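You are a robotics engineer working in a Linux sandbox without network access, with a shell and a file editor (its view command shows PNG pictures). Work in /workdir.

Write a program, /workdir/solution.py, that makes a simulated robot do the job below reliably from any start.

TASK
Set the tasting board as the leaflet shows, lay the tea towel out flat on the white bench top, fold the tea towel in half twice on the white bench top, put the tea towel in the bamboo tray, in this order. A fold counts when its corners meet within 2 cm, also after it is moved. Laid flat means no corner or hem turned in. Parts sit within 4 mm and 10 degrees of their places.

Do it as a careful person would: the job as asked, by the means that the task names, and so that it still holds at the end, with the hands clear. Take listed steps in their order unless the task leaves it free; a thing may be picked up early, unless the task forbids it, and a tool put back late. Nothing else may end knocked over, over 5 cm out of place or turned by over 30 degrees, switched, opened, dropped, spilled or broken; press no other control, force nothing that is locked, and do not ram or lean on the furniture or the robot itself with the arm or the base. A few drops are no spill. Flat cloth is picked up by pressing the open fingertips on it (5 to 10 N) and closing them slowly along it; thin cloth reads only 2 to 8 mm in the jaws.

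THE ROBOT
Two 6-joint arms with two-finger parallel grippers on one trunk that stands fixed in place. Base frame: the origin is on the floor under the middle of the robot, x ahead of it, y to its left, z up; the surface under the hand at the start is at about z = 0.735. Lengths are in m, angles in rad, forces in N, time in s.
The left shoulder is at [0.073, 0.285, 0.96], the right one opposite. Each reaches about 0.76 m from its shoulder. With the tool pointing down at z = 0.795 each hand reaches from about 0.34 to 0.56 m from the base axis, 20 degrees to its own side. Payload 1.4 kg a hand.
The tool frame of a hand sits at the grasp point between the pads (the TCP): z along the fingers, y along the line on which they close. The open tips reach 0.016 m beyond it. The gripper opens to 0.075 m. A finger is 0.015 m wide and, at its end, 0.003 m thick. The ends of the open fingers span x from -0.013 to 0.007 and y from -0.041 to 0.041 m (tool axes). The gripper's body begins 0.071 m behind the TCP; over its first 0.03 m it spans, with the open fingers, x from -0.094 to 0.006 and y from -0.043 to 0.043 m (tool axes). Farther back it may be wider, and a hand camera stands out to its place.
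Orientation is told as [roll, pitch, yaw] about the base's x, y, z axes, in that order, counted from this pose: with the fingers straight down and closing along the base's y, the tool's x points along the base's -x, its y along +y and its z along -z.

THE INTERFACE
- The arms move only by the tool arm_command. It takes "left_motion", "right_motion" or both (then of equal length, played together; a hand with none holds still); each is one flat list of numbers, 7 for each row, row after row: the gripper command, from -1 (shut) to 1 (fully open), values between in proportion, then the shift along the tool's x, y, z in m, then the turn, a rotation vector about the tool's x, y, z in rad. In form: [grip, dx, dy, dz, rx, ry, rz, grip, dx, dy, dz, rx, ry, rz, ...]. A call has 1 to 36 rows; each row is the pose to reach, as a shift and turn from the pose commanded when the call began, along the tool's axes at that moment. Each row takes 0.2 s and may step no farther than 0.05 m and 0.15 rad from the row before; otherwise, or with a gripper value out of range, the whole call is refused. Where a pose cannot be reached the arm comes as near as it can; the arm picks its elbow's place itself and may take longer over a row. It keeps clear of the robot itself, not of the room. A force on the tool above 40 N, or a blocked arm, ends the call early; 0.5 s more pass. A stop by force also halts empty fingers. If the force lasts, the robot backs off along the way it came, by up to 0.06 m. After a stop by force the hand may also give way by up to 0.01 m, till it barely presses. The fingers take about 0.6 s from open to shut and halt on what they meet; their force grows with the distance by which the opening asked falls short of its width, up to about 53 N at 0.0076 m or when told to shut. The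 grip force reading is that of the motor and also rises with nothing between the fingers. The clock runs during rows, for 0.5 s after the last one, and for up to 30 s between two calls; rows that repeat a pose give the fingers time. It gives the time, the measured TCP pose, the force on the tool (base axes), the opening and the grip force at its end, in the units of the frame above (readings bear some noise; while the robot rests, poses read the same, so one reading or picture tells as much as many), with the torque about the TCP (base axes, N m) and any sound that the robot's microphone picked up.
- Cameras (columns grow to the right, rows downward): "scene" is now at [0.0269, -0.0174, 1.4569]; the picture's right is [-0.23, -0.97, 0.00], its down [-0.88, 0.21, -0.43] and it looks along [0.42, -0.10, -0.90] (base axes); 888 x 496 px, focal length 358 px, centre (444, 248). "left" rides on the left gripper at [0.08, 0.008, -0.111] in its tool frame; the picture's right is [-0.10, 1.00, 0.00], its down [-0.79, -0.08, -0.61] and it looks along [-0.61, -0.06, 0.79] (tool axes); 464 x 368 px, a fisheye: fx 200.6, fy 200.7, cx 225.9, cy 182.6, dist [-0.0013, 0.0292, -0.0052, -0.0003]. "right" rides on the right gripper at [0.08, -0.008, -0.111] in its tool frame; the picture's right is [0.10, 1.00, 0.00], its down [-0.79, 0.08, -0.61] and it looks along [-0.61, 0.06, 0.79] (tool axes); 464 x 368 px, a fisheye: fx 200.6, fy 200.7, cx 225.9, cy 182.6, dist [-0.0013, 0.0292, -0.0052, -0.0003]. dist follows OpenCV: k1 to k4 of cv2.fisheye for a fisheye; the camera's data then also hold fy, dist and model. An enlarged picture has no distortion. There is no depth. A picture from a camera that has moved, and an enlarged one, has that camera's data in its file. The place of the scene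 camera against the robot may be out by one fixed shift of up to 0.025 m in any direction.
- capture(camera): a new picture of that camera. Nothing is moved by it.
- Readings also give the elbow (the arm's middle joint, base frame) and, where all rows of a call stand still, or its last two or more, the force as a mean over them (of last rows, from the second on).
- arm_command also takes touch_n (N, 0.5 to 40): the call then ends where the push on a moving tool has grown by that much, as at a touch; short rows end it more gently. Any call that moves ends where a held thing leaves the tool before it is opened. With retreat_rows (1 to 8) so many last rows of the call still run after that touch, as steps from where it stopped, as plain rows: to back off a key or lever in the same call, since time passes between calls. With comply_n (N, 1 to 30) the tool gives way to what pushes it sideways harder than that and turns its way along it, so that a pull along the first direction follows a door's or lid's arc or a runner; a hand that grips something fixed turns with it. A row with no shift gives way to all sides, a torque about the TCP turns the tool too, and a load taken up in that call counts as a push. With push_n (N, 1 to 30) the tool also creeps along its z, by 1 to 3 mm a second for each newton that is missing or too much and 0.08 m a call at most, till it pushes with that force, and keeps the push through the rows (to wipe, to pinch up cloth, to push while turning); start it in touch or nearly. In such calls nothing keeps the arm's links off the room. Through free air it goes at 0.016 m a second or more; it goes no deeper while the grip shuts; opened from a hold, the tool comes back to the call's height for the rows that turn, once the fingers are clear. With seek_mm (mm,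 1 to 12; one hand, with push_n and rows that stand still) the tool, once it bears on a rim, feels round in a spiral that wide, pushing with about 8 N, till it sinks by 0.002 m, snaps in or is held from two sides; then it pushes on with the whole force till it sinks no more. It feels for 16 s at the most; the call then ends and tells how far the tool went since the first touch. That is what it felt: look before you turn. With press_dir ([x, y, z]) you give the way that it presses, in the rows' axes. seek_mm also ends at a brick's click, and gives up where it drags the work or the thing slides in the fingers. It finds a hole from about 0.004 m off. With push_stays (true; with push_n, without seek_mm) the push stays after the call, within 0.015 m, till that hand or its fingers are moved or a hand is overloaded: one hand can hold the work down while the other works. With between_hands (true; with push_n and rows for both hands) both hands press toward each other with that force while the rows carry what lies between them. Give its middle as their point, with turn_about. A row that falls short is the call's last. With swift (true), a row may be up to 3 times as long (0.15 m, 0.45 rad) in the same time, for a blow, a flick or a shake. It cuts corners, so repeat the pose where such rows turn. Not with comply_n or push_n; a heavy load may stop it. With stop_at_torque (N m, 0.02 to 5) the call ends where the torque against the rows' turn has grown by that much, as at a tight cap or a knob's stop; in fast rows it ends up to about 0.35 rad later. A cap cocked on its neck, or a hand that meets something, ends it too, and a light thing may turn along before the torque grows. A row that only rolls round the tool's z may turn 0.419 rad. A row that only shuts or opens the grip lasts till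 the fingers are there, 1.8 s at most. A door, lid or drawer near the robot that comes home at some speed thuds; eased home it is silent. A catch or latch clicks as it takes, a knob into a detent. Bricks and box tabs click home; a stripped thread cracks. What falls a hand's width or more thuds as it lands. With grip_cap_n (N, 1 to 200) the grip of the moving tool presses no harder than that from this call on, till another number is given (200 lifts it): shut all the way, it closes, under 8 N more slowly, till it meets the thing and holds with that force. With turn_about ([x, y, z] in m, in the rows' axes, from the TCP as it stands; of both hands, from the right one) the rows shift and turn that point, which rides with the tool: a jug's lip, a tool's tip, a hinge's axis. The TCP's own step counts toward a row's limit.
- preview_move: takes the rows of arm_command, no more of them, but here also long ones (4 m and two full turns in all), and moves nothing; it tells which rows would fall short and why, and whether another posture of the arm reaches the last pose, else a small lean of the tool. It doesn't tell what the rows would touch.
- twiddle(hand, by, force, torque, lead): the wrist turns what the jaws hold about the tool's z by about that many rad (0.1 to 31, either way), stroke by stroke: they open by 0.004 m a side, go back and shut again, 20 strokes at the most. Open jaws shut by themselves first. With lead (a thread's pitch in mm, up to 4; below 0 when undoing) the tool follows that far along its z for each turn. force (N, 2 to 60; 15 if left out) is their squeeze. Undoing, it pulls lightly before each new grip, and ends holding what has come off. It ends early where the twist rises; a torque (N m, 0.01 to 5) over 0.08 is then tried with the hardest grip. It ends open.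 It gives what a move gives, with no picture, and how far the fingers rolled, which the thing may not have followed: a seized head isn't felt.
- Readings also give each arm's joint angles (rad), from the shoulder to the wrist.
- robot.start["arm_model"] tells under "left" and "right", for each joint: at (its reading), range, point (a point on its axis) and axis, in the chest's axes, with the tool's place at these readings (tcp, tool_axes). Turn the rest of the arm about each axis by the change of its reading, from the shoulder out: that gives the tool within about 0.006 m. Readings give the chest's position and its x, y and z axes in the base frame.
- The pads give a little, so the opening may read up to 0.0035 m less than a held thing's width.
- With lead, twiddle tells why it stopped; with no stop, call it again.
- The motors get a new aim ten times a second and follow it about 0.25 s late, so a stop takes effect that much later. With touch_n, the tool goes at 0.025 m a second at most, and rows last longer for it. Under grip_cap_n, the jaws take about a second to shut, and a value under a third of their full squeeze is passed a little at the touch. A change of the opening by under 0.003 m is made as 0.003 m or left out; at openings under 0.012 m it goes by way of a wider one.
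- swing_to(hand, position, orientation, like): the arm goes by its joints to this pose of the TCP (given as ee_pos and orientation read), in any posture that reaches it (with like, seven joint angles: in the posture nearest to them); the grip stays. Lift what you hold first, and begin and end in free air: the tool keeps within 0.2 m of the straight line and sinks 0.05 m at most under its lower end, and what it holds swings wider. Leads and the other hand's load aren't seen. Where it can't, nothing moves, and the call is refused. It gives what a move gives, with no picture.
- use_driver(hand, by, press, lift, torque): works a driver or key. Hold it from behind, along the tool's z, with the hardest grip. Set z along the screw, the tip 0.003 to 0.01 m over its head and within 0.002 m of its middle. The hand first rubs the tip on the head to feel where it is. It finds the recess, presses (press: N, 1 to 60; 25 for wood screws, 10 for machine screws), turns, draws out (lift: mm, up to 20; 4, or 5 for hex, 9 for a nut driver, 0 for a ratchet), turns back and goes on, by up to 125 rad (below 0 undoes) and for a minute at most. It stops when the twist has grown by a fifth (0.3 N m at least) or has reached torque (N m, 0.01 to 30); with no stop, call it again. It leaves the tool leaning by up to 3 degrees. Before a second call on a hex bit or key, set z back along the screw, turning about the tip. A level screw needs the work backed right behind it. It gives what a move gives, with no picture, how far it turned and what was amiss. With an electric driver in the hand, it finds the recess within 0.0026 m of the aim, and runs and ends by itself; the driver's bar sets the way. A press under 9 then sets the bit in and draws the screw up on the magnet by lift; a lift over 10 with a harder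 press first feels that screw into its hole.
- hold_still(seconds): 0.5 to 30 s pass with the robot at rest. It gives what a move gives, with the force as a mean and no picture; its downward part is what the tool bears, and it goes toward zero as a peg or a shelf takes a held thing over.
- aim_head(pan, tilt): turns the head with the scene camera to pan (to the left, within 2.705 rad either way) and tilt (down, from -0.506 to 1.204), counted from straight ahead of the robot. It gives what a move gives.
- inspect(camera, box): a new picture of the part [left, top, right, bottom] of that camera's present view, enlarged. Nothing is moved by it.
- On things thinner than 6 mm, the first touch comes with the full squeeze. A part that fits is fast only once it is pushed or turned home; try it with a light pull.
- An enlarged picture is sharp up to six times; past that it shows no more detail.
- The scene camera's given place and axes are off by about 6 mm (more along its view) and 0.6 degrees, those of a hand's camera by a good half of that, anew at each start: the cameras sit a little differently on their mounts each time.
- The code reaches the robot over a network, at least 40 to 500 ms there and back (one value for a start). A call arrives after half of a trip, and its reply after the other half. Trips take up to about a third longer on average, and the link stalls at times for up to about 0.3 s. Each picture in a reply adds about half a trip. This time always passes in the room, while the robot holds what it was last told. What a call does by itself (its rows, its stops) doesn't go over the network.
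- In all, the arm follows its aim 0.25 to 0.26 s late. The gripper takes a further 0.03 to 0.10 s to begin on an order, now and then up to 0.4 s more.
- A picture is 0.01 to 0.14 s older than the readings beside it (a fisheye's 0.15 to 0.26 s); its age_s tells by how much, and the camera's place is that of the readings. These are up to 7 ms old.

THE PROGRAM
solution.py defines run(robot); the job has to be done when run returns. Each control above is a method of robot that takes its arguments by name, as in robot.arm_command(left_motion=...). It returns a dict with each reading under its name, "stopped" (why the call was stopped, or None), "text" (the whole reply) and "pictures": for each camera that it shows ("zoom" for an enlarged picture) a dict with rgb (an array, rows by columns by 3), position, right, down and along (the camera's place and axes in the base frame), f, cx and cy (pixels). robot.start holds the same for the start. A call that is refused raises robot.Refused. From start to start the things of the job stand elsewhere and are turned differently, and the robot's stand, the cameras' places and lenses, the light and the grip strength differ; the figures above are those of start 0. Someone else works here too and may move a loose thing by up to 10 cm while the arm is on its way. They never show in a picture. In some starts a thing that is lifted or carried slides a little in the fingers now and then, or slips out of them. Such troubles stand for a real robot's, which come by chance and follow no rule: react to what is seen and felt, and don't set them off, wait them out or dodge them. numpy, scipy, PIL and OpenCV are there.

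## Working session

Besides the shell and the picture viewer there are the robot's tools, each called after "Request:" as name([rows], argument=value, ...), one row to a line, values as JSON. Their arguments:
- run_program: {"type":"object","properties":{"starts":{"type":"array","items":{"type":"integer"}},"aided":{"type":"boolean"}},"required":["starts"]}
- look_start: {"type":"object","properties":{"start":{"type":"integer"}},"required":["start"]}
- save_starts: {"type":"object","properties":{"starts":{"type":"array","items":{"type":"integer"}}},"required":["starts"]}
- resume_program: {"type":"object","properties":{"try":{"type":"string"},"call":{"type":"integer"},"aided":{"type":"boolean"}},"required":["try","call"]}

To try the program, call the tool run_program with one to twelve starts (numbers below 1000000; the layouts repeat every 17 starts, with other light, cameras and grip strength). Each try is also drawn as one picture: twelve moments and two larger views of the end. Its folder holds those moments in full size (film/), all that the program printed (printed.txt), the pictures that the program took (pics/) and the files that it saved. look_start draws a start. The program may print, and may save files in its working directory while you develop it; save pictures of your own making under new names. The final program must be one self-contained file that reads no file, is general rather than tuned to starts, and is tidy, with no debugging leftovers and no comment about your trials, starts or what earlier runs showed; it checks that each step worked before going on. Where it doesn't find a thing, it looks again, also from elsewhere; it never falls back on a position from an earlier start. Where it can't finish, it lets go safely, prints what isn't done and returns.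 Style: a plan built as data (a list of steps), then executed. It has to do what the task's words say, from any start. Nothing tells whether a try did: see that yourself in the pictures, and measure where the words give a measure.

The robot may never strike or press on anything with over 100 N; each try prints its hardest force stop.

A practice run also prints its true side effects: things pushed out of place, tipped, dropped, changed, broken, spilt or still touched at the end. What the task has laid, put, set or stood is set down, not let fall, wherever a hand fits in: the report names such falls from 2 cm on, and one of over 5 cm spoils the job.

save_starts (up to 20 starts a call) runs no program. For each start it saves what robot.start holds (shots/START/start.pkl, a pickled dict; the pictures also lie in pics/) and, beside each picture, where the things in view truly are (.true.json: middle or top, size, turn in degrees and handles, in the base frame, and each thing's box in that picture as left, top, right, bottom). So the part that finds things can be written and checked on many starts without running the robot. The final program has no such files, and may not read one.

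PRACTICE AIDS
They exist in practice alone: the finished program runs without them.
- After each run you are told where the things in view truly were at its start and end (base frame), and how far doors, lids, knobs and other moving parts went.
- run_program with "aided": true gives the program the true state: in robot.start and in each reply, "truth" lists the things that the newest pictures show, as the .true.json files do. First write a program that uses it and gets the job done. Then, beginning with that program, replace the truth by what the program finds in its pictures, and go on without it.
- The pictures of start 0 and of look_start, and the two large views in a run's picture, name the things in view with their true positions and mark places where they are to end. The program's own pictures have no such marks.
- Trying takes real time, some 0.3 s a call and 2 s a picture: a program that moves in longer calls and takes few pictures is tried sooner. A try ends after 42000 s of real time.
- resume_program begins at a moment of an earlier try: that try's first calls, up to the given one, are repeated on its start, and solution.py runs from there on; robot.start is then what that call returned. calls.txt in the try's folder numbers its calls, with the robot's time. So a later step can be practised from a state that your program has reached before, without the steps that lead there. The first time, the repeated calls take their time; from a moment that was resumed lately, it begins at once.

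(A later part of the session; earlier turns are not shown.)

```bash
cd /workdir; cat src/a_base.py src/b_arm.py
```

```text
"""Sets the tasting board, then spreads, folds and puts away the tea towel."""
import contextlib
import itertools
import math
from collections import namedtuple

import cv2
import numpy as np
from scipy import ndimage
from scipy.optimize import minimize
from scipy.spatial.transform import Rotation

# ---------------------------------------------------------------- geometry

UP = np.array([0.0, 0.0, 1.0])
TOOL_DOWN = np.diag([-1.0, 1.0, -1.0])
BENCH_Z = 0.735


class Trouble(Exception):
    """A step can't go on as it is."""


class Pose(namedtuple("Pose", "p R")):
    """A place and axes; a @ b chains two poses, a(points) maps points."""

    def __matmul__(self, other):
        return Pose(self.p + self.R @ other.p, self.R @ other.R)

    def __call__(self, points):
        return np.asarray(points, float) @ self.R.T + self.p

    def inverse(self):
        return Pose(-self.R.T @ self.p, self.R.T)

    def shifted(self, by):
        return Pose(self.p + by, self.R)

    def at_height(self, z):
        return Pose(at(self.p, z), self.R)

    def toward(self, other, share):
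        return Pose(self.p + share * (other.p - self.p), self.R @ rot(share * rotvec(self.R.T @ other.R)))

    @property
    def yaw(self):
        return bearing(self.R[:, 0])


def norm(v):
    return np.linalg.norm(v, axis=-1)


def unit(v):
    v = np.asarray(v, float)
    return v / np.maximum(norm(v), 1e-12)[..., None]


def at(xy, z):
    return np.array([xy[0], xy[1], z], float)


def lifted(xy, z):
    xy = np.asarray(xy, float)[..., :2]
    return np.concatenate([xy, np.broadcast_to(z, xy.shape[:-1])[..., None]], -1)


def rot(v):
    return cv2.Rodrigues(np.asarray(v, float))[0]


def rotvec(R):
    return Rotation.from_matrix(R).as_rotvec()


def turn_between(a, b):
    """The smallest rotation that takes direction a to direction b."""
    axis = np.cross(a, b)
    return rot(unit(axis) * math.atan2(norm(axis), a @ b))


def wrap(angle):
    return (angle + np.pi) % (2 * np.pi) - np.pi


def heading(angle):
    return np.stack([np.cos(angle), np.sin(angle)], -1)


def bearing(v):
    return math.atan2(v[1], v[0])


def across(v):
    return np.array([-v[1], v[0]])


def upright(p, yaw=0.0):
    return Pose(np.asarray(p, float), rot(UP * yaw))


def tool_axes(yaw, lean=0.0, roll=0.0):
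    """Fingers down, then leaning forward toward the heading yaw."""
    return rot(UP * yaw) @ rot([0, -lean, 0]) @ rot([roll, 0, 0]) @ TOOL_DOWN


def floats(values):
    return [float(v) for v in values]
# ---------------------------------------------------------------- the arms

SIDES = {"left": 1.0, "right": -1.0}
OTHER = {"left": "right", "right": "left"}
JOINT_LOW = np.array([-2.583, -1.536, 0.035, -1.536, 0.035, -2.059])
JOINT_HIGH = np.array([3.019, 2.059, 3.054, 1.536, 3.107, 2.059])
JOINT_STIFFNESS = np.array([80.0, 80.0, 80.0, 10.0, 10.0, 10.0])
JOINT_DRAG = np.array([0.004, 0.013, 0.011, 0.007, 0.006, 0.006])  # how far friction holds a joint back
UPPER_ARM, FOREARM, FOREARM_BEND = 0.264, math.hypot(0.06, 0.245), math.atan2(0.06, 0.245)
FULL_OPENING, TIP = 0.075, 0.016
# Balls (x, y, z, radius) in the tool's axes that the robot keeps off its own body.
HULL = np.array([[0.083, 0, -0.135, 0.019], [-0.011, 0.039, -0.045, 0.03], [-0.011, -0.039, -0.045, 0.03],
                 [-0.07, 0.017, -0.079, 0.05], [-0.07, -0.017, -0.079, 0.05], [-0.044, 0, -0.168, 0.059]])


def shoulder(hand):
    return np.array([0.06, 0.3 * SIDES[hand], 0.96])


def joints_for(hand, pose):
    """The elbow-up joint angles for a pose of the tool; out of reach, those of the stretched arm."""
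    side, x, z = SIDES[hand], pose.R[:, 0], pose.R[:, 2]
    wrist = pose.p - 0.1664 * z - 0.044 * x - shoulder(hand)
    swing = bearing(wrist)
    c, s = math.cos(swing), math.sin(swing)
    pitch = math.atan2(z[0] * c + z[1] * s, z[2]) % (2 * math.pi)
    out = wrist[0] * c + wrist[1] * s - 0.074 * math.sin(pitch) - 0.02
    up = wrist[2] - 0.074 * math.cos(pitch)
    cosine = (out * out + up * up - UPPER_ARM ** 2 - FOREARM ** 2) / (2 * UPPER_ARM * FOREARM)
    bend = math.acos(min(max(cosine, -1), 1))
    lift = math.atan2(out, up) - math.atan2(FOREARM * math.sin(bend), UPPER_ARM + FOREARM * math.cos(bend))
    elbow = bend + FOREARM_BEND
    axis = np.array([c * math.cos(pitch), s * math.cos(pitch), -math.sin(pitch)])
    return np.array([-side * swing, lift, elbow, wrap(pitch - lift - elbow),
                     math.acos(min(max(side * (z[0] * s - z[1] * c), -1), 1)),
                     side * math.atan2(axis @ pose.R[:, 1], axis @ x)])


def slack(hand, pose):
    """How easily an arm takes a pose: 0 at the end of its reach or of a joint's range, 1 and more with ease."""
    q = joints_for(hand, pose)
    spare = (UPPER_ARM + FOREARM) * (1 - math.cos((q[2] - FOREARM_BEND) / 2))
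    return min((q - JOINT_LOW).min() / 0.2, (JOINT_HIGH - q).min() / 0.2, (spare - 0.004) / 0.03)


def body_gap(hand, pose):
    """How far a hand is from where the robot would stop it short of its base or the arm's mount."""
    points = pose(HULL[:, :3])
    outside = np.abs(points - [0, 0, 0.5]) - [0.16, 0.43, 0.372]
    base = norm(np.maximum(outside, 0)) + np.minimum(outside.max(-1), 0)
    mount = np.hypot(norm((points - shoulder(hand))[:, :2]), np.maximum(points[:, 2] - 1.0, 0)) - 0.059
    return (np.minimum(base, mount) - HULL[:, 3]).min()


def arm_at(hand, q):
    """The tool's pose, the joints' places and the joints' axes at these angles."""
    s = SIDES[hand]
    points = np.array([[0.06, 0.3 * s, 0.92], [0.08, 0.3 * s, 0.96], [0.08, 0.3 * s, 1.224], [0.02, 0.3 * s, 1.469],
                       [0.02, 0.3 * s, 1.543], [0.02, 0.3 * s, 1.543], [0.064, 0.1336 * s, 1.543]])
    axes = np.array([[0, 0, -s], [0, 1, 0], [0, 1, 0], [0, 1, 0], [-s, 0, 0], [0, 1, 0]])
    R = np.array([[1, 0, 0], [0, 0, -s], [0, s, 0]])
    for j in range(6):
        turn = rot(axes[j] * q[j])
        points[j + 1:] = (points[j + 1:] - points[j]) @ turn.T + points[j]
        axes[j + 1:] = axes[j + 1:] @ turn.T
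        R = turn @ R
    return Pose(points[6], R), points[:6], axes


def wrist_axes(hand, pose):
    """The directions about which the wrist's three joints turn the tool."""
    z = pose.R[:, 2]
    pitch = at(across(heading(bearing(pose([-0.044, 0, -0.1664]) - shoulder(hand)))), 0)
    return np.array([pitch, unit(np.cross(pitch, z)), z])


def wind_up(hand, q, force):
    """The joints' extra lead that makes the tool press with this force."""
    tool, points, axes = arm_at(hand, q)
    return np.cross(axes, tool.p - points) @ force / JOINT_STIFFNESS


def rows_between(a, b, pace, turn):
    return max(1, math.ceil(norm(b.p - a.p) / pace), math.ceil(norm(rotvec(a.R.T @ b.R)) / turn))


class Stopped(Trouble):
    """The robot ended a move early."""


class Rig:
    """The robot, with moves that make up for the friction in its soft joints and for its readings' errors.

    Poses are as the scene camera has the room; readings and aims are as the robot has them."""

    def __init__(self, robot):
        self.robot = robot
        self.state = dict(robot.start)
        self.aim = {hand: self.reading(hand) for hand in SIDES}
        self.opening = {hand: self.width(hand) for hand in SIDES}
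        self.drag = {hand: np.zeros(6) for hand in SIDES}
        self.offset = {hand: np.zeros(3) for hand in SIDES}
        self.twist = {hand: np.zeros(3) for hand in SIDES}
        self.friction = {hand: JOINT_DRAG for hand in SIDES}
        self.unsure = set()  # the hands whose aims the robot may have changed
        self.camera_shift = {camera: np.zeros(3) for camera in ("scene", *SIDES)}

    def call(self, tool, **arguments):
        try:
            reply = getattr(self.robot, tool)(**arguments)
        except self.robot.Refused as refusal:
            raise Trouble(f"{tool} was refused: {refusal}") from None
        self.state.update(reply)
        return reply

    def reading(self, hand):
        turn = Rotation.from_euler("xyz", self.state[hand + "_orientation"]).as_matrix()
        return Pose(np.array(self.state[hand + "_ee_pos"], float), turn @ TOOL_DOWN)

    def wrist_error(self, hand, reading):
        return rot(self.twist[hand] @ wrist_axes(hand, reading))

    def pose(self, hand):
        reading = self.reading(hand)
        return Pose(reading.p + self.offset[hand], self.wrist_error(hand, reading) @ reading.R)

    def as_read(self, hand, pose):
        reading = pose
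        for _ in range(2):
            reading = Pose(pose.p - self.offset[hand], self.wrist_error(hand, reading).T @ pose.R)
        return reading

    def slack(self, hand, pose):
        pose = self.as_read(hand, pose)
        return min(slack(hand, pose), (body_gap(hand, pose) - 0.012) / 0.015)

    def can_go(self, routes):
        """Whether the robot would take the hands through these poses together."""
        legs, motions = max(map(len, routes.values())), {}
        for hand, way in routes.items():
            poses = [way[min(leg, len(way) - 1)] for leg in np.unique(np.linspace(0, legs - 1, 36).round().astype(int))]
            steps = [self.aim[hand].inverse() @ self.as_read(hand, pose) for pose in poses]
            motions[hand + "_motion"] = floats(v for step in steps for v in (0.0, *step.p, *rotvec(step.R)))
        try:
            return "fall short" not in self.robot.preview_move(**motions)["text"]
        except self.robot.Refused:
            return True

    def width(self, hand):
        return self.state[hand + "_gripper_width"]

    def elbow_up(self, hand):
        """Whether the arm stands in the posture that the moves here reckon with."""
        angles = np.delete(self.state[hand + "_joint angles"], 2)
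        return np.abs(angles - joints_for(hand, self.reading(hand))).max() < 0.15

    def lead(self, hand):
        return joints_for(hand, self.aim[hand]) - joints_for(hand, self.reading(hand))

    def view(self, camera, picture, white=None):
        view = View(picture, white, self.camera_shift[camera])
        if camera in SIDES:
            view.pose = self.pose(camera) @ self.reading(camera).inverse() @ view.pose
        return view

    def look(self, camera):
        if camera in SIDES:
            self.call("hold_still", seconds=0.5)
        return self.view(camera, self.call("capture", camera=camera)["pictures"][camera])

    def zoom(self, camera, view, points):
        reply = self.call("inspect", camera=camera, box=view.box_round(points))
        return self.view(camera, reply["pictures"]["zoom"], view.white)

    def shift_camera(self, camera, views, by):
        """Corrects a camera's given place, for these views and from now on."""
        self.camera_shift[camera] = self.camera_shift[camera] + views[0].pose.R.T @ by
        for view in views:
            view.pose = view.pose.shifted(by)

    def register(self, hand, views, seen, known):
        """Corrects a hand's pose and its camera's views so that a thing seen by it is where it is known to be."""
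        change = known @ seen.inverse()
        tool, reading = change @ self.pose(hand), self.reading(hand)
        self.offset[hand] = tool.p - reading.p
        self.twist[hand] = np.linalg.solve(wrist_axes(hand, reading).T, rotvec(tool.R @ reading.R.T))
        for view in views:
            view.pose = change @ view.pose

    def swing(self, hand, pose):
        pose = self.as_read(hand, pose)
        angles = Rotation.from_matrix(pose.R @ TOOL_DOWN).as_euler("xyz")
        like = np.insert(joints_for(hand, pose), 2, 0.0)
        reply = self.call("swing_to", hand=hand, position=floats(pose.p), orientation=floats(angles), like=floats(like))
        self.aim[hand] = self.reading(hand) if reply["stopped"] else pose
        self.drag[hand] = np.clip(self.lead(hand), -JOINT_DRAG, JOINT_DRAG)
        if reply["stopped"]:
            raise Stopped(reply["stopped"])
        self.unsure.discard(hand)

    def play(self, rows, **options):
        """Sends rows of (aim, opening) to one hand or both."""
        for first in range(0, len(next(iter(rows.values()))), 36):
            part = {hand: rows[hand][first:first + 36] for hand in rows}
            motions = {}
            for hand in rows:
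                steps = [(self.aim[hand].inverse() @ aim, opening) for aim, opening in part[hand]]
                motions[hand + "_motion"] = floats(
                    v for step, opening in steps
                    for v in (np.clip(2 * opening / FULL_OPENING - 1, -1, 1), *step.p, *rotvec(step.R)))
            reply = self.call("arm_command", **motions, **options)
            short = [hand for hand in rows if f"{hand} hand out of reach" in reply["text"]]
            for hand in rows:
                self.aim[hand], self.opening[hand] = part[hand][-1]
                if reply["stopped"] or hand in short:
                    self.aim[hand] = self.reading(hand)
            if reply["stopped"] or short:
                self.unsure.update(rows)
                raise Stopped(reply["stopped"] or f"the {short[0]} hand's way is out of reach")

    def move(self, routes, opening=None, pace=0.03, turn=0.11, press=0.0, then_press=0.0):
        """Takes hands from where they are through poses; they may press down all the way, or at its end.

        The pace, in m a row, may be given for each leg."""
        legs = range(max(map(len, routes.values())))
        paces = np.broadcast_to(pace, len(legs))
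        routes = {hand: [self.reading(hand)] + [self.as_read(hand, way[min(leg, len(way) - 1)]) for leg in legs]
                  for hand, way in routes.items()}
        counts = [max(rows_between(*way[leg:leg + 2], paces[leg], turn) for way in routes.values()) for leg in legs]
        rows = {}
        for hand, way in routes.items():
            poses = [way[leg].toward(way[leg + 1], (k + 1) / counts[leg]) for leg in legs for k in range(counts[leg])]
            q, drag, aims = joints_for(hand, way[0]), self.drag[hand], []
            for pose in poses:
                last, q = q, joints_for(hand, pose)
                drag = np.clip(drag + 8 * (q - last), -JOINT_DRAG, JOINT_DRAG)
                aims.append(self.ahead(hand, pose, drag + wind_up(hand, q, -press * UP) if press else drag))
            if then_press:
                aims.append(self.ahead(hand, poses[-1], drag + wind_up(hand, q, -then_press * UP)))
            self.drag[hand] = drag
            goal = self.opening[hand] if opening is None else opening
            rows[hand] = list(zip(aims, np.linspace(self.opening[hand], goal, len(aims) + 1)[1:]))
        swift = bool(paces.max() > 0.05)
        self.play(self.spaced(rows, swift), **({"swift": True} if swift else {}))

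    @staticmethod
    def ahead(hand, pose, lead):
        """The aim that lies ahead of a pose by these joint angles."""
        q = joints_for(hand, pose)
        return arm_at(hand, q + lead)[0] @ (arm_at(hand, q)[0].inverse() @ pose)

    def spaced(self, rows, swift=False):
        """The rows, with more put in where a step would be too long."""
        result, last = {hand: [] for hand in rows}, {hand: self.aim[hand] for hand in rows}
        longest = np.array([0.049, 0.148]) * (3 if swift else 1)
        for row in zip(*rows.values()):
            count = max(rows_between(last[hand], aim, *longest) for hand, (aim, _) in zip(rows, row))
            for hand, (aim, opening) in zip(rows, row):
                result[hand] += [(last[hand].toward(aim, (k + 1) / count), opening) for k in range(count)]
                last[hand] = aim
        return result

    def settle(self, hand, pose, sink=False, press=0.0):
        """Backs a hand off and brings it down onto a pose close by; with sink, it only goes on down, and may press.

        Each joint turns the same way every time, so that its friction and play repeat."""
        pose = self.as_read(hand, pose)
        rise = joints_for(hand, pose.shifted(0.007 * UP)) - joints_for(hand, pose)
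        way = np.where(rise < -1e-5, -1.0, 1.0)
        lead, back = -way * self.friction[hand], rise + 0.006 * way
        if sink:
            aims = [self.ahead(hand, self.reading(hand).toward(pose, share), lead) for share in (0.25, 0.5, 0.75, 1)]
            if press:
                aims.append(self.ahead(hand, pose, lead + wind_up(hand, joints_for(hand, pose), -press * UP)))
        else:
            leads = [back + 1.5 * way * JOINT_DRAG] * 2 + [lead + share * back for share in (1, 0.6, 0.3, 0)]
            aims = [self.ahead(hand, pose, each) for each in leads]
        self.play(self.spaced({hand: [(aim, self.opening[hand]) for aim in aims]}))
        self.drag[hand] = -way * JOINT_DRAG
        if not sink:
            felt = np.clip(-way * self.lead(hand), -0.03, 0.045)
            self.friction[hand] = 0.35 * self.friction[hand] + 0.65 * felt

    def grip(self, hands, opening, rows=1, **options):
        self.play({hand: [(self.aim[hand], w) for w in np.linspace(self.opening[hand], opening, rows + 1)[1:]]
                   for hand in hands}, **options)
```

```bash
cd /workdir; cat src/k_folds.py src/z_plan.py
```

```text
# ---------------------------------------------------------------- folding the towel and putting it away

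TILT = 0.8  # how far the fingers point back as they lay a crease down

# How a fold is made: the layers that it starts from, the pinch's opening and force, how far the hems hang over the
# bench, and how high the fingertips end.
Fold = namedtuple("Fold", "layers opening force clear end")
FIRST_FOLD, SECOND_FOLD = Fold(1, 0.043, 7.0, 0.035, 0.005), Fold(2, 0.043, 10.0, 0.035, 0.007)

# Where the held towel is to be: the place of the fingertips' middle, its turn since it was taken, and the fingers' tilt.
Stage = namedtuple("Stage", "point turn tilt")


def middle_of(pinches):
    return np.mean([each.nip.spot for each in pinches.values()], 0)


def held_poses(job, room, pinches, stage):
    """By hand, the strain and the pose at a stage."""
    spin, middle = rot(UP * stage.turn), middle_of(pinches)
    return {hand: holding_at(job, room, hand, stage.point + spin @ at(each.nip.spot - middle, 0), rot(stage.tilt) @ spin @ each.tool.R)
            for hand, each in pinches.items()}


def move_held(job, pinches, stages, pace=0.02, turn=0.11):
    room = Room(job.blocks(tray_open=True))
    poses = [held_poses(job, room, pinches, stage) for stage in stages]
    haul(job, {hand: [each[hand][1] for each in poses] for hand in pinches}, pace=pace, turn=turn)


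def laying_stages(fold, goal, way, turn):
    """The stages that trail the doubled towel down, going this way, till the fingertips are at the goal."""
    length, tilt = (TOWEL_SIDE - fold.opening) / 2, TILT * np.cross(UP, way)
    steps = ((0.2, length + fold.clear, 0.0), (0.1, length + fold.clear - 0.07, 0.3), (0.062, 0.05, 0.75),
             (0.03, fold.end + 0.012, 1.0), (0.015, fold.end + 0.002, 1.0), (0.0, fold.end, 1.0))
    return [Stage(at(goal - back * way[:2], BENCH_Z + rise), turn, share * tilt) for back, rise, share in steps]


def choose_lay(job, fold, pinches, width, way, turn, goals):
    """The stages for the goal, among these with their costs, that has most room for the towel and suits the arms best."""
    solid, room, best = Room(job.blocks()), Room(job.blocks(tray_open=True)), (np.inf, None)

    def crowding(goal):
        corners = np.array([goal + ahead * way[:2] + side * width / 2 * across(way)
                            for ahead, side in ((0.025, -1), (0.025, 1), (-0.2, 1), (-0.2, -1))])
        border = lifted(border_of(corners), BENCH_Z)
        return 30 * (max(0.035 - solid.distance(border).min(), 0) + max(0.03 + beyond_edge(job.bench, BENCH_HALF, border).max(), 0))

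    for cost, goal in sorted(((cost + crowding(goal), goal) for cost, goal in goals), key=lambda option: option[0]):
        if cost >= best[0]:
            break
        stages = laying_stages(fold, goal, way, turn)
        checks = ((stages[0], 0.3), (stages[-1], 1.0), (stages[-1]._replace(point=stages[-1].point + 0.04 * way), 0.5))
        cost += sum(weight * strain for stage, weight in checks for strain, _ in held_poses(job, room, pinches, stage).values())
        best = min(best, (cost, stages), key=lambda option: option[0])
    dbg("lay plan", best[0], best[1][-1].point, way, turn)
    return best[1]


def fold_by_crease(job, cloth, fold, pinches, stages, way):
    """Lifts the towel by the line of its crease, so that the halves hang together, and trails them down."""
    first, level = stages[0], np.zeros(3)
    start, top = at(middle_of(pinches), BENCH_Z), at(middle_of(pinches), first.point[2])
    pinch(job, cloth, pinches, fold.force, 0.002, fold.layers)
    move_held(job, pinches, [Stage(start + share * (top - start), 0.0, level) for share in (0.3, 0.65, 1.0)])
    dbg("TRUE", "hung", [job.hand_view(hand) and 0 for hand in pinches])
    move_held(job, pinches, [Stage(top + share * (first.point - top), share * first.turn, level) for share in (0.33, 0.66, 1.0)])
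    job.rig.grip(pinches, 0.0, rows=5)
    dbg("TRUE", "ready")
    move_held(job, pinches, stages[1:], [V["fsweep"], 0.035, 0.02, 0.012, 0.012], 0.25 if V["fsweep"] > 0.05 else 0.14)
    dbg("TRUE", "laid", [job.rig.pose(h).R[:, 2].round(2).tolist() for h in pinches])
    slip_out(job, pinches, [0.045 * way + 0.006 * UP], 0.01 + 0.002 * fold.layers)
    job.folds.append(way[:2])


def crease_pinches(job, cloth, fold, middle, line, insets):
    """Pinches at both ends of a crease that runs through a point from right to left, so far inside the outline."""
    nips = [[Nip(cloth.edge_toward(middle, side * line) - side * inset * line, across(line), fold.opening, 0.0)]
            for side, inset in zip((-1, 1), insets)]
    pinches = plan_pinches(job, dict(zip(("right", "left"), nips)))
    if not pinches:
        raise Trouble("the ends of the towel's crease are out of reach")
    dbg("crease pinches", *[(h, p.nip.spot.round(3).tolist(), p.tool.R[:, 2].round(2).tolist(), round(tool_yaw(p.tool), 2), round(p.ease, 2)) for h, p in pinches.items()])
    return pinches


def fold_across(job, cloth, fold, middle, line, insets):
    """Folds the towel so that its crease lies toward the robot."""
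    pinches, way = crease_pinches(job, cloth, fold, middle, line, insets), -job.place.R[:, 0]
    goals = [(3 * norm(np.subtract(offset, [-0.02, 0])), job.place([*offset, 0])[:2])
             for offset in itertools.product(np.arange(-0.06, 0.03, 0.015), np.arange(-0.04, 0.07, 0.02))]
    turn = wrap(bearing(way) - bearing(across(line)))
    fold_by_crease(job, cloth, fold, pinches, choose_lay(job, fold, pinches, TOWEL_SIDE / fold.layers, way, turn, goals), way)


def slide_towel(job, cloth, layers, turns, goal):
    """Presses the open fingertips on the folded towel's middle and slides it to a goal, turning it by one of these angles."""
    rig, room, balls, quad = job.rig, Room(job.blocks()), hand_balls(FULL_OPENING), cloth.quad()
    middle, long = quad.mean(0), np.argmax(sides_of(quad))
    nips = [Nip(middle, heading(bearing(quad[long - 3] - quad[long]) + angle), FULL_OPENING, 0.3 * abs(angle))
            for angle in np.arange(-1, 3) * np.pi / 4]
    options = []
    for hand, turn in itertools.product(SIDES, turns):
        for each in pinch_options(job, room, hand, nips):
            way = [upright(at(middle + share * (goal - middle), 0), share * turn) @ each.tool.shifted(at(-middle, 0))
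                   for share in (0.25, 0.5, 0.75, 1.0)]
            ease = min(min(rig.slack(hand, pose) / 0.6, room.gap(pose, balls) / 0.012) for pose in way)
            options.append((min(ease, 1.0) + each.ease if ease > 0 else -np.inf, hand, each, way, turn))
    ease, hand, each, way, turn = max(options, key=lambda option: option[0], default=[-np.inf] * 5)
    if ease == -np.inf:
        raise Trouble("the towel's middle is out of reach")
    dbg("slide", hand, ease, turn, middle, goal, tool_yaw(each.tool))
    press_on(job, cloth, {hand: each}, V["twist"], 0.012, layers)
    push_on(rig, {hand: [pose.at_height(rig.pose(hand).p[2]) for pose in way]}, pace=0.01, turn=0.08, press=V["twist"])
    dbg("TRUE", "slid", rig.state[hand + "_contact_force"])
    lift_off(job, [hand])
    job.folds = [heading(bearing(way) + turn) for way in job.folds]


def fold_once(job):
    cloth = look_at_towel(job)
    ends = middles_of(cloth.square(job.place.yaw))[[0, 2]]
    fold_across(job, cloth, FIRST_FOLD._replace(**V["f1"]), ends.mean(0), unit(ends[1] - ends[0]), (0.009, 0.009))
    cloth = look_at_towel(job, 2)
    dbg("FOLD1", sides_of(cloth.quad()), sides_of(cloth.box()), cloth.misses(cloth.quad()))


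def last_crease(job, quad):
    """The number of the side that is the last fold's crease, and the way out across it."""
    side = np.argmax(middles_of(quad) @ job.folds[-1])
    return side, -across(unit(quad[side - 3] - quad[side]))


def turn_lengthwise(job):
    """Turns the doubled towel so that an end points to the robot."""
    cloth = look_at_towel(job, 2)
    turns = wrap(job.place.yaw + np.array([-0.5, 0.5]) * np.pi - bearing(last_crease(job, cloth.quad())[1]))
    slide_towel(job, cloth, 2, turns[np.abs(turns) < 2.2], job.place.p[:2])


def fold_again(job):
    cloth = look_at_towel(job, 2)
    quad = cloth.quad()
    side, out = last_crease(job, quad)
    leftward = out @ job.place.R[:2, 1] > 0
    dbg("QUAD", sides_of(quad), out)
    fold_across(job, cloth, SECOND_FOLD._replace(**V["f2"]), quad.mean(0), out if leftward else -out, V["insets"][::-1] if leftward else V["insets"])
    cloth = look_at_towel(job, 4)
    dbg("FOLD2", sides_of(cloth.quad()), sides_of(cloth.box()), cloth.misses(cloth.quad()))


def into_tray(job):
    """The way along one of the tray's sides that leads from the towel's place into it."""
    ways = heading(job.tray.yaw + np.arange(4) * np.pi / 2)
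    return ways[np.argmax(ways @ (job.tray.p - job.place.p)[:2])]


def turn_to_tray(job):
    """Slides the folded towel in front of the tray, with its last crease toward it."""
    cloth, way = look_at_towel(job, 4), into_tray(job)
    goal = job.tray.p[:2] - (TRAY_HALF[0] + 0.11 + TOWEL_SIDE / 4) * way
    slide_towel(job, cloth, 4, [wrap(bearing(way) - bearing(last_crease(job, cloth.quad())[1]))], goal)


def scoop(job, cloth, pinches, out):
    """Slides the lower finger of a tilted hand under the folded towel's crease, and shuts the other one on it."""
    rig, opening = job.rig, 0.03
    (hand, each), = pinches.items()
    start = Stage(at(each.nip.spot + 0.045 * out[:2], BENCH_Z + 0.001), 0.0, TILT * np.cross(UP, out))
    shut = held_poses(job, Room(job.blocks(tray_open=True)), pinches, start)[hand][1]
    wide = shut.shifted(upper_side(shut) * opening / 2)
    job.come_to({hand: wide.shifted(0.04 * UP)}, opening)
    for height in (0.02, 0.008):
        sight_cloth(job, hand, cloth, each.nip.spot, 0.2, [0.007, 0.007, 0.003])
        rig.settle(hand, wide.shifted(height * UP))
    rig.settle(hand, wide, sink=True, press=3.0)
    dbg("TRUE", "down", (rig.pose(hand).p - wide.p) * 1e3, rig.state[hand + "_contact_force"])
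    sweep(rig, {hand: -V["under"] * out}, opening, 8)
    dbg("TRUE", "round", job.hand_view(hand) and 0)
    now = rig.pose(hand)
    push_on(rig, {hand: [now.shifted(0.003 * UP - upper_side(now) * opening / 2)]}, opening=0.0, pace=0.003)
    rig.grip([hand], 0.0, rows=3, grip_cap_n=200)
    dbg("TRUE", "shut")
    if rig.width(hand) < 1.2 * LAYER:
        raise Trouble("the fingers didn't get round the folded towel")


def put_in_tray(job):
    """Takes the folded towel by its last crease and draws it low over the rim into the tray."""
    cloth, way = look_at_towel(job, 4), at(into_tray(job), 0)
    quad = cloth.quad()
    crease, out = last_crease(job, quad)
    out = at(out, 0)
    pinches = plan_pinches(job, {"left": [Nip(middles_of(quad)[crease] - 0.028 * out[:2], out[:2], 0.03, 0.0)]})
    if not pinches:
        raise Trouble("the folded towel is out of reach")
    scoop(job, cloth, pinches, out)
    now, turn, tilt = tips_of(job.rig.pose("left")), wrap(bearing(way) - bearing(out)), TILT * np.cross(UP, way)
    goal = at(job.tray.p, TRAY_FLOOR_Z + 0.007) + rot(UP * turn) @ at(now[:2] - cloth.box().mean(0), 0)
    rim = at(goal - 0.17 * way, BENCH_Z + 0.05)
    move_held(job, pinches, [Stage(now + (rim - now) * [0.4, 0.4, 0.7], turn / 2, rot(-UP * turn / 2) @ tilt),
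                             *(Stage(point, turn, tilt) for point in (rim, rim + 0.09 * way, goal - 0.03 * way + 0.015 * UP, goal))], 0.012)
    dbg("TRUE", "laid")
    slip_out(job, pinches, [0.02 * way + 0.012 * UP, 0.035 * way + 0.04 * UP], 0.014)
    cloth = look_at_towel(job, 6)
    dbg("TRAY", sides_of(cloth.quad()), sides_of(cloth.box()), job.tray.inverse()(lifted(cloth.box(), 0))[:, :2].tolist())
# ---------------------------------------------------------------- the plan

def get_ready(job):
    with contextlib.suppress(Trouble, AttributeError):
        job.rig.call("aim_head", pan=0.0, tilt=1.05)
    job.survey()


def finish(job):
    job.park()


def let_go_safely(job):
    """Sets down what the hands hold and lifts them clear."""
    rig = job.rig
    shut = [hand for hand in SIDES if hand not in job.held and rig.opening[hand] < 0.001]
    if job.place and shut:
        put_cloth_down(job, shut)
    for hand in SIDES:
        if hand in job.held and rig.width(hand) > job.held[hand].kind.width - 0.008:
            kind, held = job.held[hand]
            now = rig.pose(hand) @ held
            spots = [p for p in free_spots(job, kind) if rig.slack(hand, tool_for(job, hand, Pose(p, now.R))) > 0.3]
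            stand_on_bench(job, hand, upright(min(spots, key=lambda p: norm(p - now.p), default=at(now.p, BENCH_Z)), now.yaw))
        job.held.pop(hand, None)
        if rig.pose(hand).p[2] < 0.885:
            rig.grip([hand], min(max(rig.width(hand) + 0.01, rig.opening[hand]), FULL_OPENING))
            rig.move({hand: job.rising(hand)})


Step = namedtuple("Step", "name action arguments tries")
PLAN = [
    Step("look the bench over", get_ready, (), 3),
    *(Step(f"put the {seat.name} in its place", place_part, (seat,), 6) for seat in SEATS),
    Step("lay the towel out flat", spread, (), 3),
    Step("fold the towel in half", fold_once, (), 2),
    Step("turn the towel lengthwise", turn_lengthwise, (), 2),
    Step("fold the towel in half again", fold_again, (), 2),
    Step("turn the towel to the tray", turn_to_tray, (), 2),
    Step("put the towel in the tray", put_in_tray, (), 2),
    Step("take the hands clear", finish, (), 2),
]


def carry_out(job, step):
    for _ in range(step.tries):
        try:
            step.action(job, *step.arguments)
            return True
        except Trouble as trouble:
            print(f"{step.name}: {trouble}")
            with contextlib.suppress(Trouble):
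                let_go_safely(job)
    return False


def run(robot):
    job = Job(robot)
    for number, step in enumerate(PLAN):
        dbg("STEP", step.name)
        if not carry_out(job, step):
            print("Not done:", "; ".join(left.name for left in PLAN[number:]))
            return
    print("Done.")
```

```bash
cd /workdir; cat src/i_hands.py
```

```text
# ---------------------------------------------------------------- holding cloth

LAYER = 0.0018  # what a pinched layer reads in the jaws
HOLDING_BALLS = hand_balls(0.02)

# A place to pinch: the spot between the open fingertips, the way from the inner finger to the outer one, the opening,
# what a turn from the best way costs, and how much farther inward the hand stands when it is shut.
Nip = namedtuple("Nip", "spot way opening cost slide", defaults=(0.0, 0.0))
Pinch = namedtuple("Pinch", "ease nip tool")


def tips_at(point, R):
    """The tool's pose with the lowest edge of its fingertips at a point."""
    return Pose(np.asarray(point, float) - tips_of(Pose(np.zeros(3), R)), R)


def tips_of(pose):
    return pose([0.0065 * np.clip(-4 * pose.R[2, 0], -1, 1), 0, TIP])


def when_shut(nip, tool):
    return tool.shifted(at(-nip.slide * nip.way, 0))


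def pinch_options(job, room, hand, nips):
    """The ways for a hand to pinch at one of these nips, the best first."""
    balls, options = hand_balls(nips[0].opening), []
    for nip, half, lean in itertools.product(nips, (0, np.pi), (*LEANS, 0.72)):
        yaw = wrap(bearing(nip.way) + np.pi / 2 + half)
        tool = tips_at(at(nip.spot, BENCH_Z + 0.001), tool_axes(yaw, lean))
        reach = min(job.rig.slack(hand, tool), job.rig.slack(hand, when_shut(nip, tool)) if nip.slide else np.inf)
        reach = min(reach, job.rig.slack(hand, tool.shifted(0.05 * UP)) + 0.15) / 0.6 if reach > 0 else 0.0
        clear = room.gap(tool, balls) / 0.012 if reach > 0 else 0.0
        if clear > 0.1:
            cost = 0.4 * lean ** 2 + nip.cost + 0.12 * abs(wrap(yaw - facing_out(hand, nip.spot)))
            cost += sum(0.3 for who, tried in job.failed
                        if who == hand and norm(tried.p - tool.p) < 0.015 and norm(rotvec(tried.R.T @ tool.R)) < 0.2)
            options.append(Pinch(min(reach, clear, 1.0) - cost, nip, tool))
    return sorted(options, key=lambda option: -option.ease)


def plan_pinches(job, nips, tray_open=False):
    """The best pinches among these nips (by hand) that leave the arms room for each other; None if there are none."""
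    if not all(nips.values()):
        return None
    room, balls = Room(job.blocks(tray_open=tray_open)), hand_balls(0.05)
    options = [pinch_options(job, room, hand, each)[:24] for hand, each in nips.items()]
    best = (-np.inf, None)
    for choice in sorted(itertools.product(*options), key=lambda pinches: -sum(each.ease for each in pinches)):
        ease, pinches = sum(each.ease for each in choice), dict(zip(nips, choice))
        if ease <= best[0]:
            break
        gap = 1.0 if len(choice) == 1 else min(
            arms_gap({hand: each.tool for hand, each in pinches.items()}, balls),
            arms_gap({hand: when_shut(each.nip, each.tool) for hand, each in pinches.items()}, HOLDING_BALLS))
        if gap > 0.004:
            best = max(best, (ease - 15 * max(0.03 - gap, 0), pinches), key=lambda option: option[0])
    return best[1]


def ease_of(pinches):
    return min(each.ease for each in pinches.values()) if pinches else -9.0


def can_pinch(job, pinches):
    """Whether the robot would bring the hands to these pinches and let them press."""
    return job.rig.can_go({hand: job.way_to(hand, each.tool) + [each.tool.shifted(by * UP) for by in (0.04, 0.0, -0.02)]
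                           for hand, each in pinches.items()})


def sight_cloth(job, hand, cloth, spot, reach, shift):
    """Sets a hand right by the towel's outline round a spot, as both cameras see it."""
    view, edge, known = job.hand_view(hand), cloth.edge_near(spot, reach), upright(at(spot, cloth.chart.z))
    hidden = job.finger_mask(hand, view) + opened((view.light < 0.3) & ~is_cloth(view), 2)
    fit = fit_pose([view], lambda eye, _: [edge], known, [*shift, 0.004, 0.004, 0.015], [0.014, 0.009, 0.005, 0.003],
                   [hidden], near=0.002)
    dbg("cloth seen", hand, (fit.pose.p - known.p) * 1e3, np.degrees(rotvec(fit.pose.R)), fit.share)
    if fit.share > 0.45:
        job.rig.register(hand, [view], fit.pose, known)


def tune(job, hand):
    """Has a hand look at the tray or the board, unless it has been set right by one of them."""
    if hand in job.sighted:
        return
    slab = min((slab for slab in (job.tray, job.board) if slab), key=lambda s: norm((s.p - shoulder(hand))[:2]))
    yaw = facing_out(hand, slab.p)
    pose = Pose(at(slab.p[:2] - 0.06 * heading(yaw), 0.87), tool_axes(yaw, 0.1))
    job.come_to({hand: drawn_in(job.rig, hand, pose, 0.4)}, 0.05)
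    view = job.hand_view(hand)
    if slab is job.tray:
        job.sight_tray(hand, view)
    else:
        job.sight_board(hand, view, job.on_board())


def push_on(rig, ways, **options):
    """Moves hands through poses, going on where the robot stops because cloth has left the fingers."""
    for _ in range(4):
        try:
            return rig.move(ways, **options)
        except Stopped as stop:
            if "left the" not in str(stop):
                raise
        hand, way = next(iter(ways.items()))
        passed = np.argmin([norm(pose.p - rig.pose(hand).p) for pose in way])
        ways = {hand: way[min(passed + 1, len(way) - 1):] for hand, way in ways.items()}
        options["pace"] = np.min(options.get("pace", 0.03))
    raise Trouble("the cloth keeps catching on the fingers")


def sweep(rig, shifts, opening, rows):
    """Opens or shuts fingers that press on the cloth while the hands shift along it."""
    starts, done = {hand: (rig.reading(hand), rig.lead(hand), rig.opening[hand]) for hand in shifts}, 0
    for _ in range(4):
        try:
            return rig.play(rig.spaced({
                hand: [(rig.ahead(hand, pose.shifted(share * at(shifts[hand], 0)), lead), width + share * (opening - width))
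                       for share in np.arange(done + 1, rows + 1) / rows] for hand, (pose, lead, width) in starts.items()}))
        except Stopped as stop:
            if "left the" not in str(stop):
                raise
        share = min((rig.width(hand) - width) / (opening - width or 1.0) for hand, (_, _, width) in starts.items())
        done = int(np.clip(share * rows, done, rows - 1))
    raise Trouble("the cloth keeps catching on the fingers")


def press_on(job, cloth, pinches, force, within, layers=1, reach=0.2):
    """Sets the fingertips down on the towel by eye, within so much of their spots, and presses."""
    rig = job.rig
    opening = max(each.nip.opening for each in pinches.values())
    job.come_to({hand: drawn_in(rig, hand, each.tool.shifted(0.035 * UP), 0.05) for hand, each in pinches.items()}, opening)
    for hand, each in pinches.items():
        sight_cloth(job, hand, cloth, each.nip.spot, reach, [0.007, 0.007, 0.003])
    push_on(rig, {hand: [each.tool.shifted(0.018 * UP)] for hand, each in pinches.items()}, pace=0.012)
    for hand, each in pinches.items():
        spot, tool, bias = each.nip.spot, each.tool.shifted(0.001 * (layers - 1) * UP), np.zeros(3)
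        for _ in range(3):
            for _ in range(4):
                rig.settle(hand, tool.shifted(bias + (0.006 + 0.002 * layers) * UP))
                sight_cloth(job, hand, cloth, spot, reach, [0.005, 0.005, 0.002])
                dbg("hover", hand, (rig.pose(hand).p - tool.p - bias) * 1e3)
                if norm((rig.pose(hand).p - tool.p - bias)[:2]) < within:
                    break
            rig.settle(hand, rig.pose(hand).at_height(tool.p[2]), sink=True, press=force)
            sunk = tool.p[2] - rig.pose(hand).p[2]
            if rig.state[hand + "_contact_force"][2] > 4:
                rig.offset[hand] = rig.offset[hand] + sunk * UP
            sight_cloth(job, hand, cloth, spot, reach, [0.005, 0.005, 0.0005])
            miss = at(rig.pose(hand).p - tool.p, 0)
            dbg("pressed", hand, sunk * 1e3, (rig.pose(hand).p - tool.p) * 1e3, rig.state[hand + "_contact_force"])
            if abs(miss[:2] @ each.nip.way) < 1.2 * within and norm(miss) < 2 * within:
                break
            bias = bias - 0.5 * miss
    dbg("TRUE", "pressed")


def pinch(job, cloth, pinches, force, within, layers=1, reach=0.2):
    """Presses the open fingertips on the towel, shuts them along it and lifts them a little."""
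    rig = job.rig
    job.failed += [(hand, each.tool) for hand, each in pinches.items()]
    press_on(job, cloth, pinches, force, within, layers, reach)
    sweep(rig, {hand: -each.nip.slide * each.nip.way for hand, each in pinches.items()}, 0.0, 12)
    rig.grip(pinches, 0.0, rows=2, grip_cap_n=200)
    dbg("TRUE", "shut")
    haul(job, {hand: [rig.pose(hand).shifted(0.015 * UP)] for hand in pinches}, pace=0.008)
    dbg("TRUE", "lifted")
    del job.failed[-len(pinches):]


def haul(job, ways, **options):
    """Moves hands that hold the towel, and checks that they still do."""
    push_on(job.rig, ways, **options)
    if min(job.rig.width(hand) for hand in ways) < 0.35 * LAYER:
        raise Trouble("the fingers don't hold the towel")


HOLDING_TRIALS = sorted((abs(tilt) + 2 * abs(turn), tilt, turn)
                        for tilt in np.arange(-4, 12) * 0.12 for turn in np.arange(-5, 6) * 0.25)


def holding_at(job, room, hand, point, R, limit=np.inf):
    """The strain and the pose of a hand with its fingertips at a point and axes as like R as the arm can have them."""
    axis, best = -at(across(heading(facing_out(hand, point))), 0), (limit, None)
    for cost, tilt, turn in HOLDING_TRIALS:
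        if cost >= best[0]:
            break
        pose = tips_at(point, rot(axis * tilt) @ rot(UP * turn) @ R)
        cost += 3 * max(0.5 - job.rig.slack(hand, pose), 0)
        if cost < best[0]:
            low = (pose(HOLDING_BALLS[:, :3])[:, 2] - HOLDING_BALLS[:, 3])[HOLDING_BALLS[:, 2] < -0.04].min()
            cost += 150 * (max(0.012 - room.gap(pose, HOLDING_BALLS), 0) + max(BENCH_Z + 0.014 - low, 0))
            best = min(best, (cost, pose), key=lambda option: option[0])
    return best


def along(job, points, axes):
    """Ways (by hand) for fingertips that go through points, with axes like these."""
    room = Room(job.blocks(tray_open=True))
    return {hand: [holding_at(job, room, hand, point, axes[hand])[1] for point in points[hand]] for hand in points}


def release(job, slides, opening):
    """Opens the fingers as they slide on, and lifts them clear."""
    rig = job.rig
    push_on(rig, {hand: [rig.pose(hand).shifted(at(slide, 0))] for hand, slide in slides.items()}, opening=opening, pace=0.008)
    rig.grip(slides, opening, rows=2)
    dbg("TRUE", "opened")
    lift_off(job, slides)


def lift_off(job, hands):
    rig = job.rig
    up = {hand: job.over(hand, rig.pose(hand), rig.pose(hand).p[2] + 0.05, 0.02) for hand in hands}
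    push_on(rig, {hand: [up[hand], aside] for hand, aside in job.parted(up).items()}, pace=0.015)


def smooth_out(job, outward, opening, onward):
    """Undoes the pinches: presses them on the bench and opens the fingers as they stroke outward and draw the towel on."""
    rig = job.rig
    down = {hand: rig.pose(hand).shifted(at(-V["back"] * way, BENCH_Z + 0.001 - tips_of(rig.pose(hand))[2]))
            for hand, way in outward.items()}
    rig.move({hand: [pose] for hand, pose in down.items()}, pace=0.007, then_press=5.0)
    dbg("TRUE", "down", [job.hand_view(hand) and 0 for hand in outward])
    room, balls = Room(job.blocks(tray_open=True)), hand_balls(opening)
    shifts = {hand: np.linspace((opening / 2 + V["back"] + 0.004) * way + onward, 0, 12) for hand, way in outward.items()}
    sweep(rig, {hand: next((by for by in each if room.gap(rig.pose(hand).shifted(at(by, 0)), balls) > 0.004), each[-1])
                for hand, each in shifts.items()}, opening, 8)
    dbg("TRUE", "opened")
    lift_off(job, outward)


def upper_side(pose):
    """The way from the lower finger of a tilted hand to the upper one."""
    return pose.R[:, 1] * np.clip(pose.R[2, 1] / 0.2, -1, 1)


def slip_out(job, hands, steps, opening):
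    """Lifts the upper finger of tilted hands off the towel and draws the lower one out from under it, by these steps."""
    rig = job.rig
    push_on(rig, {hand: [rig.pose(hand).shifted(upper_side(rig.pose(hand)) * opening / 2)] for hand in hands},
            opening=opening, pace=0.004)
    rig.grip(hands, opening, rows=3)
    dbg("TRUE", "opened")
    poses = {hand: rig.pose(hand) for hand in hands}
    push_on(rig, along(job, {hand: tips_of(pose) + np.array(steps) for hand, pose in poses.items()},
                       {hand: pose.R for hand, pose in poses.items()}), pace=0.01)
    dbg("TRUE", "out")
    lift_off(job, hands)
```

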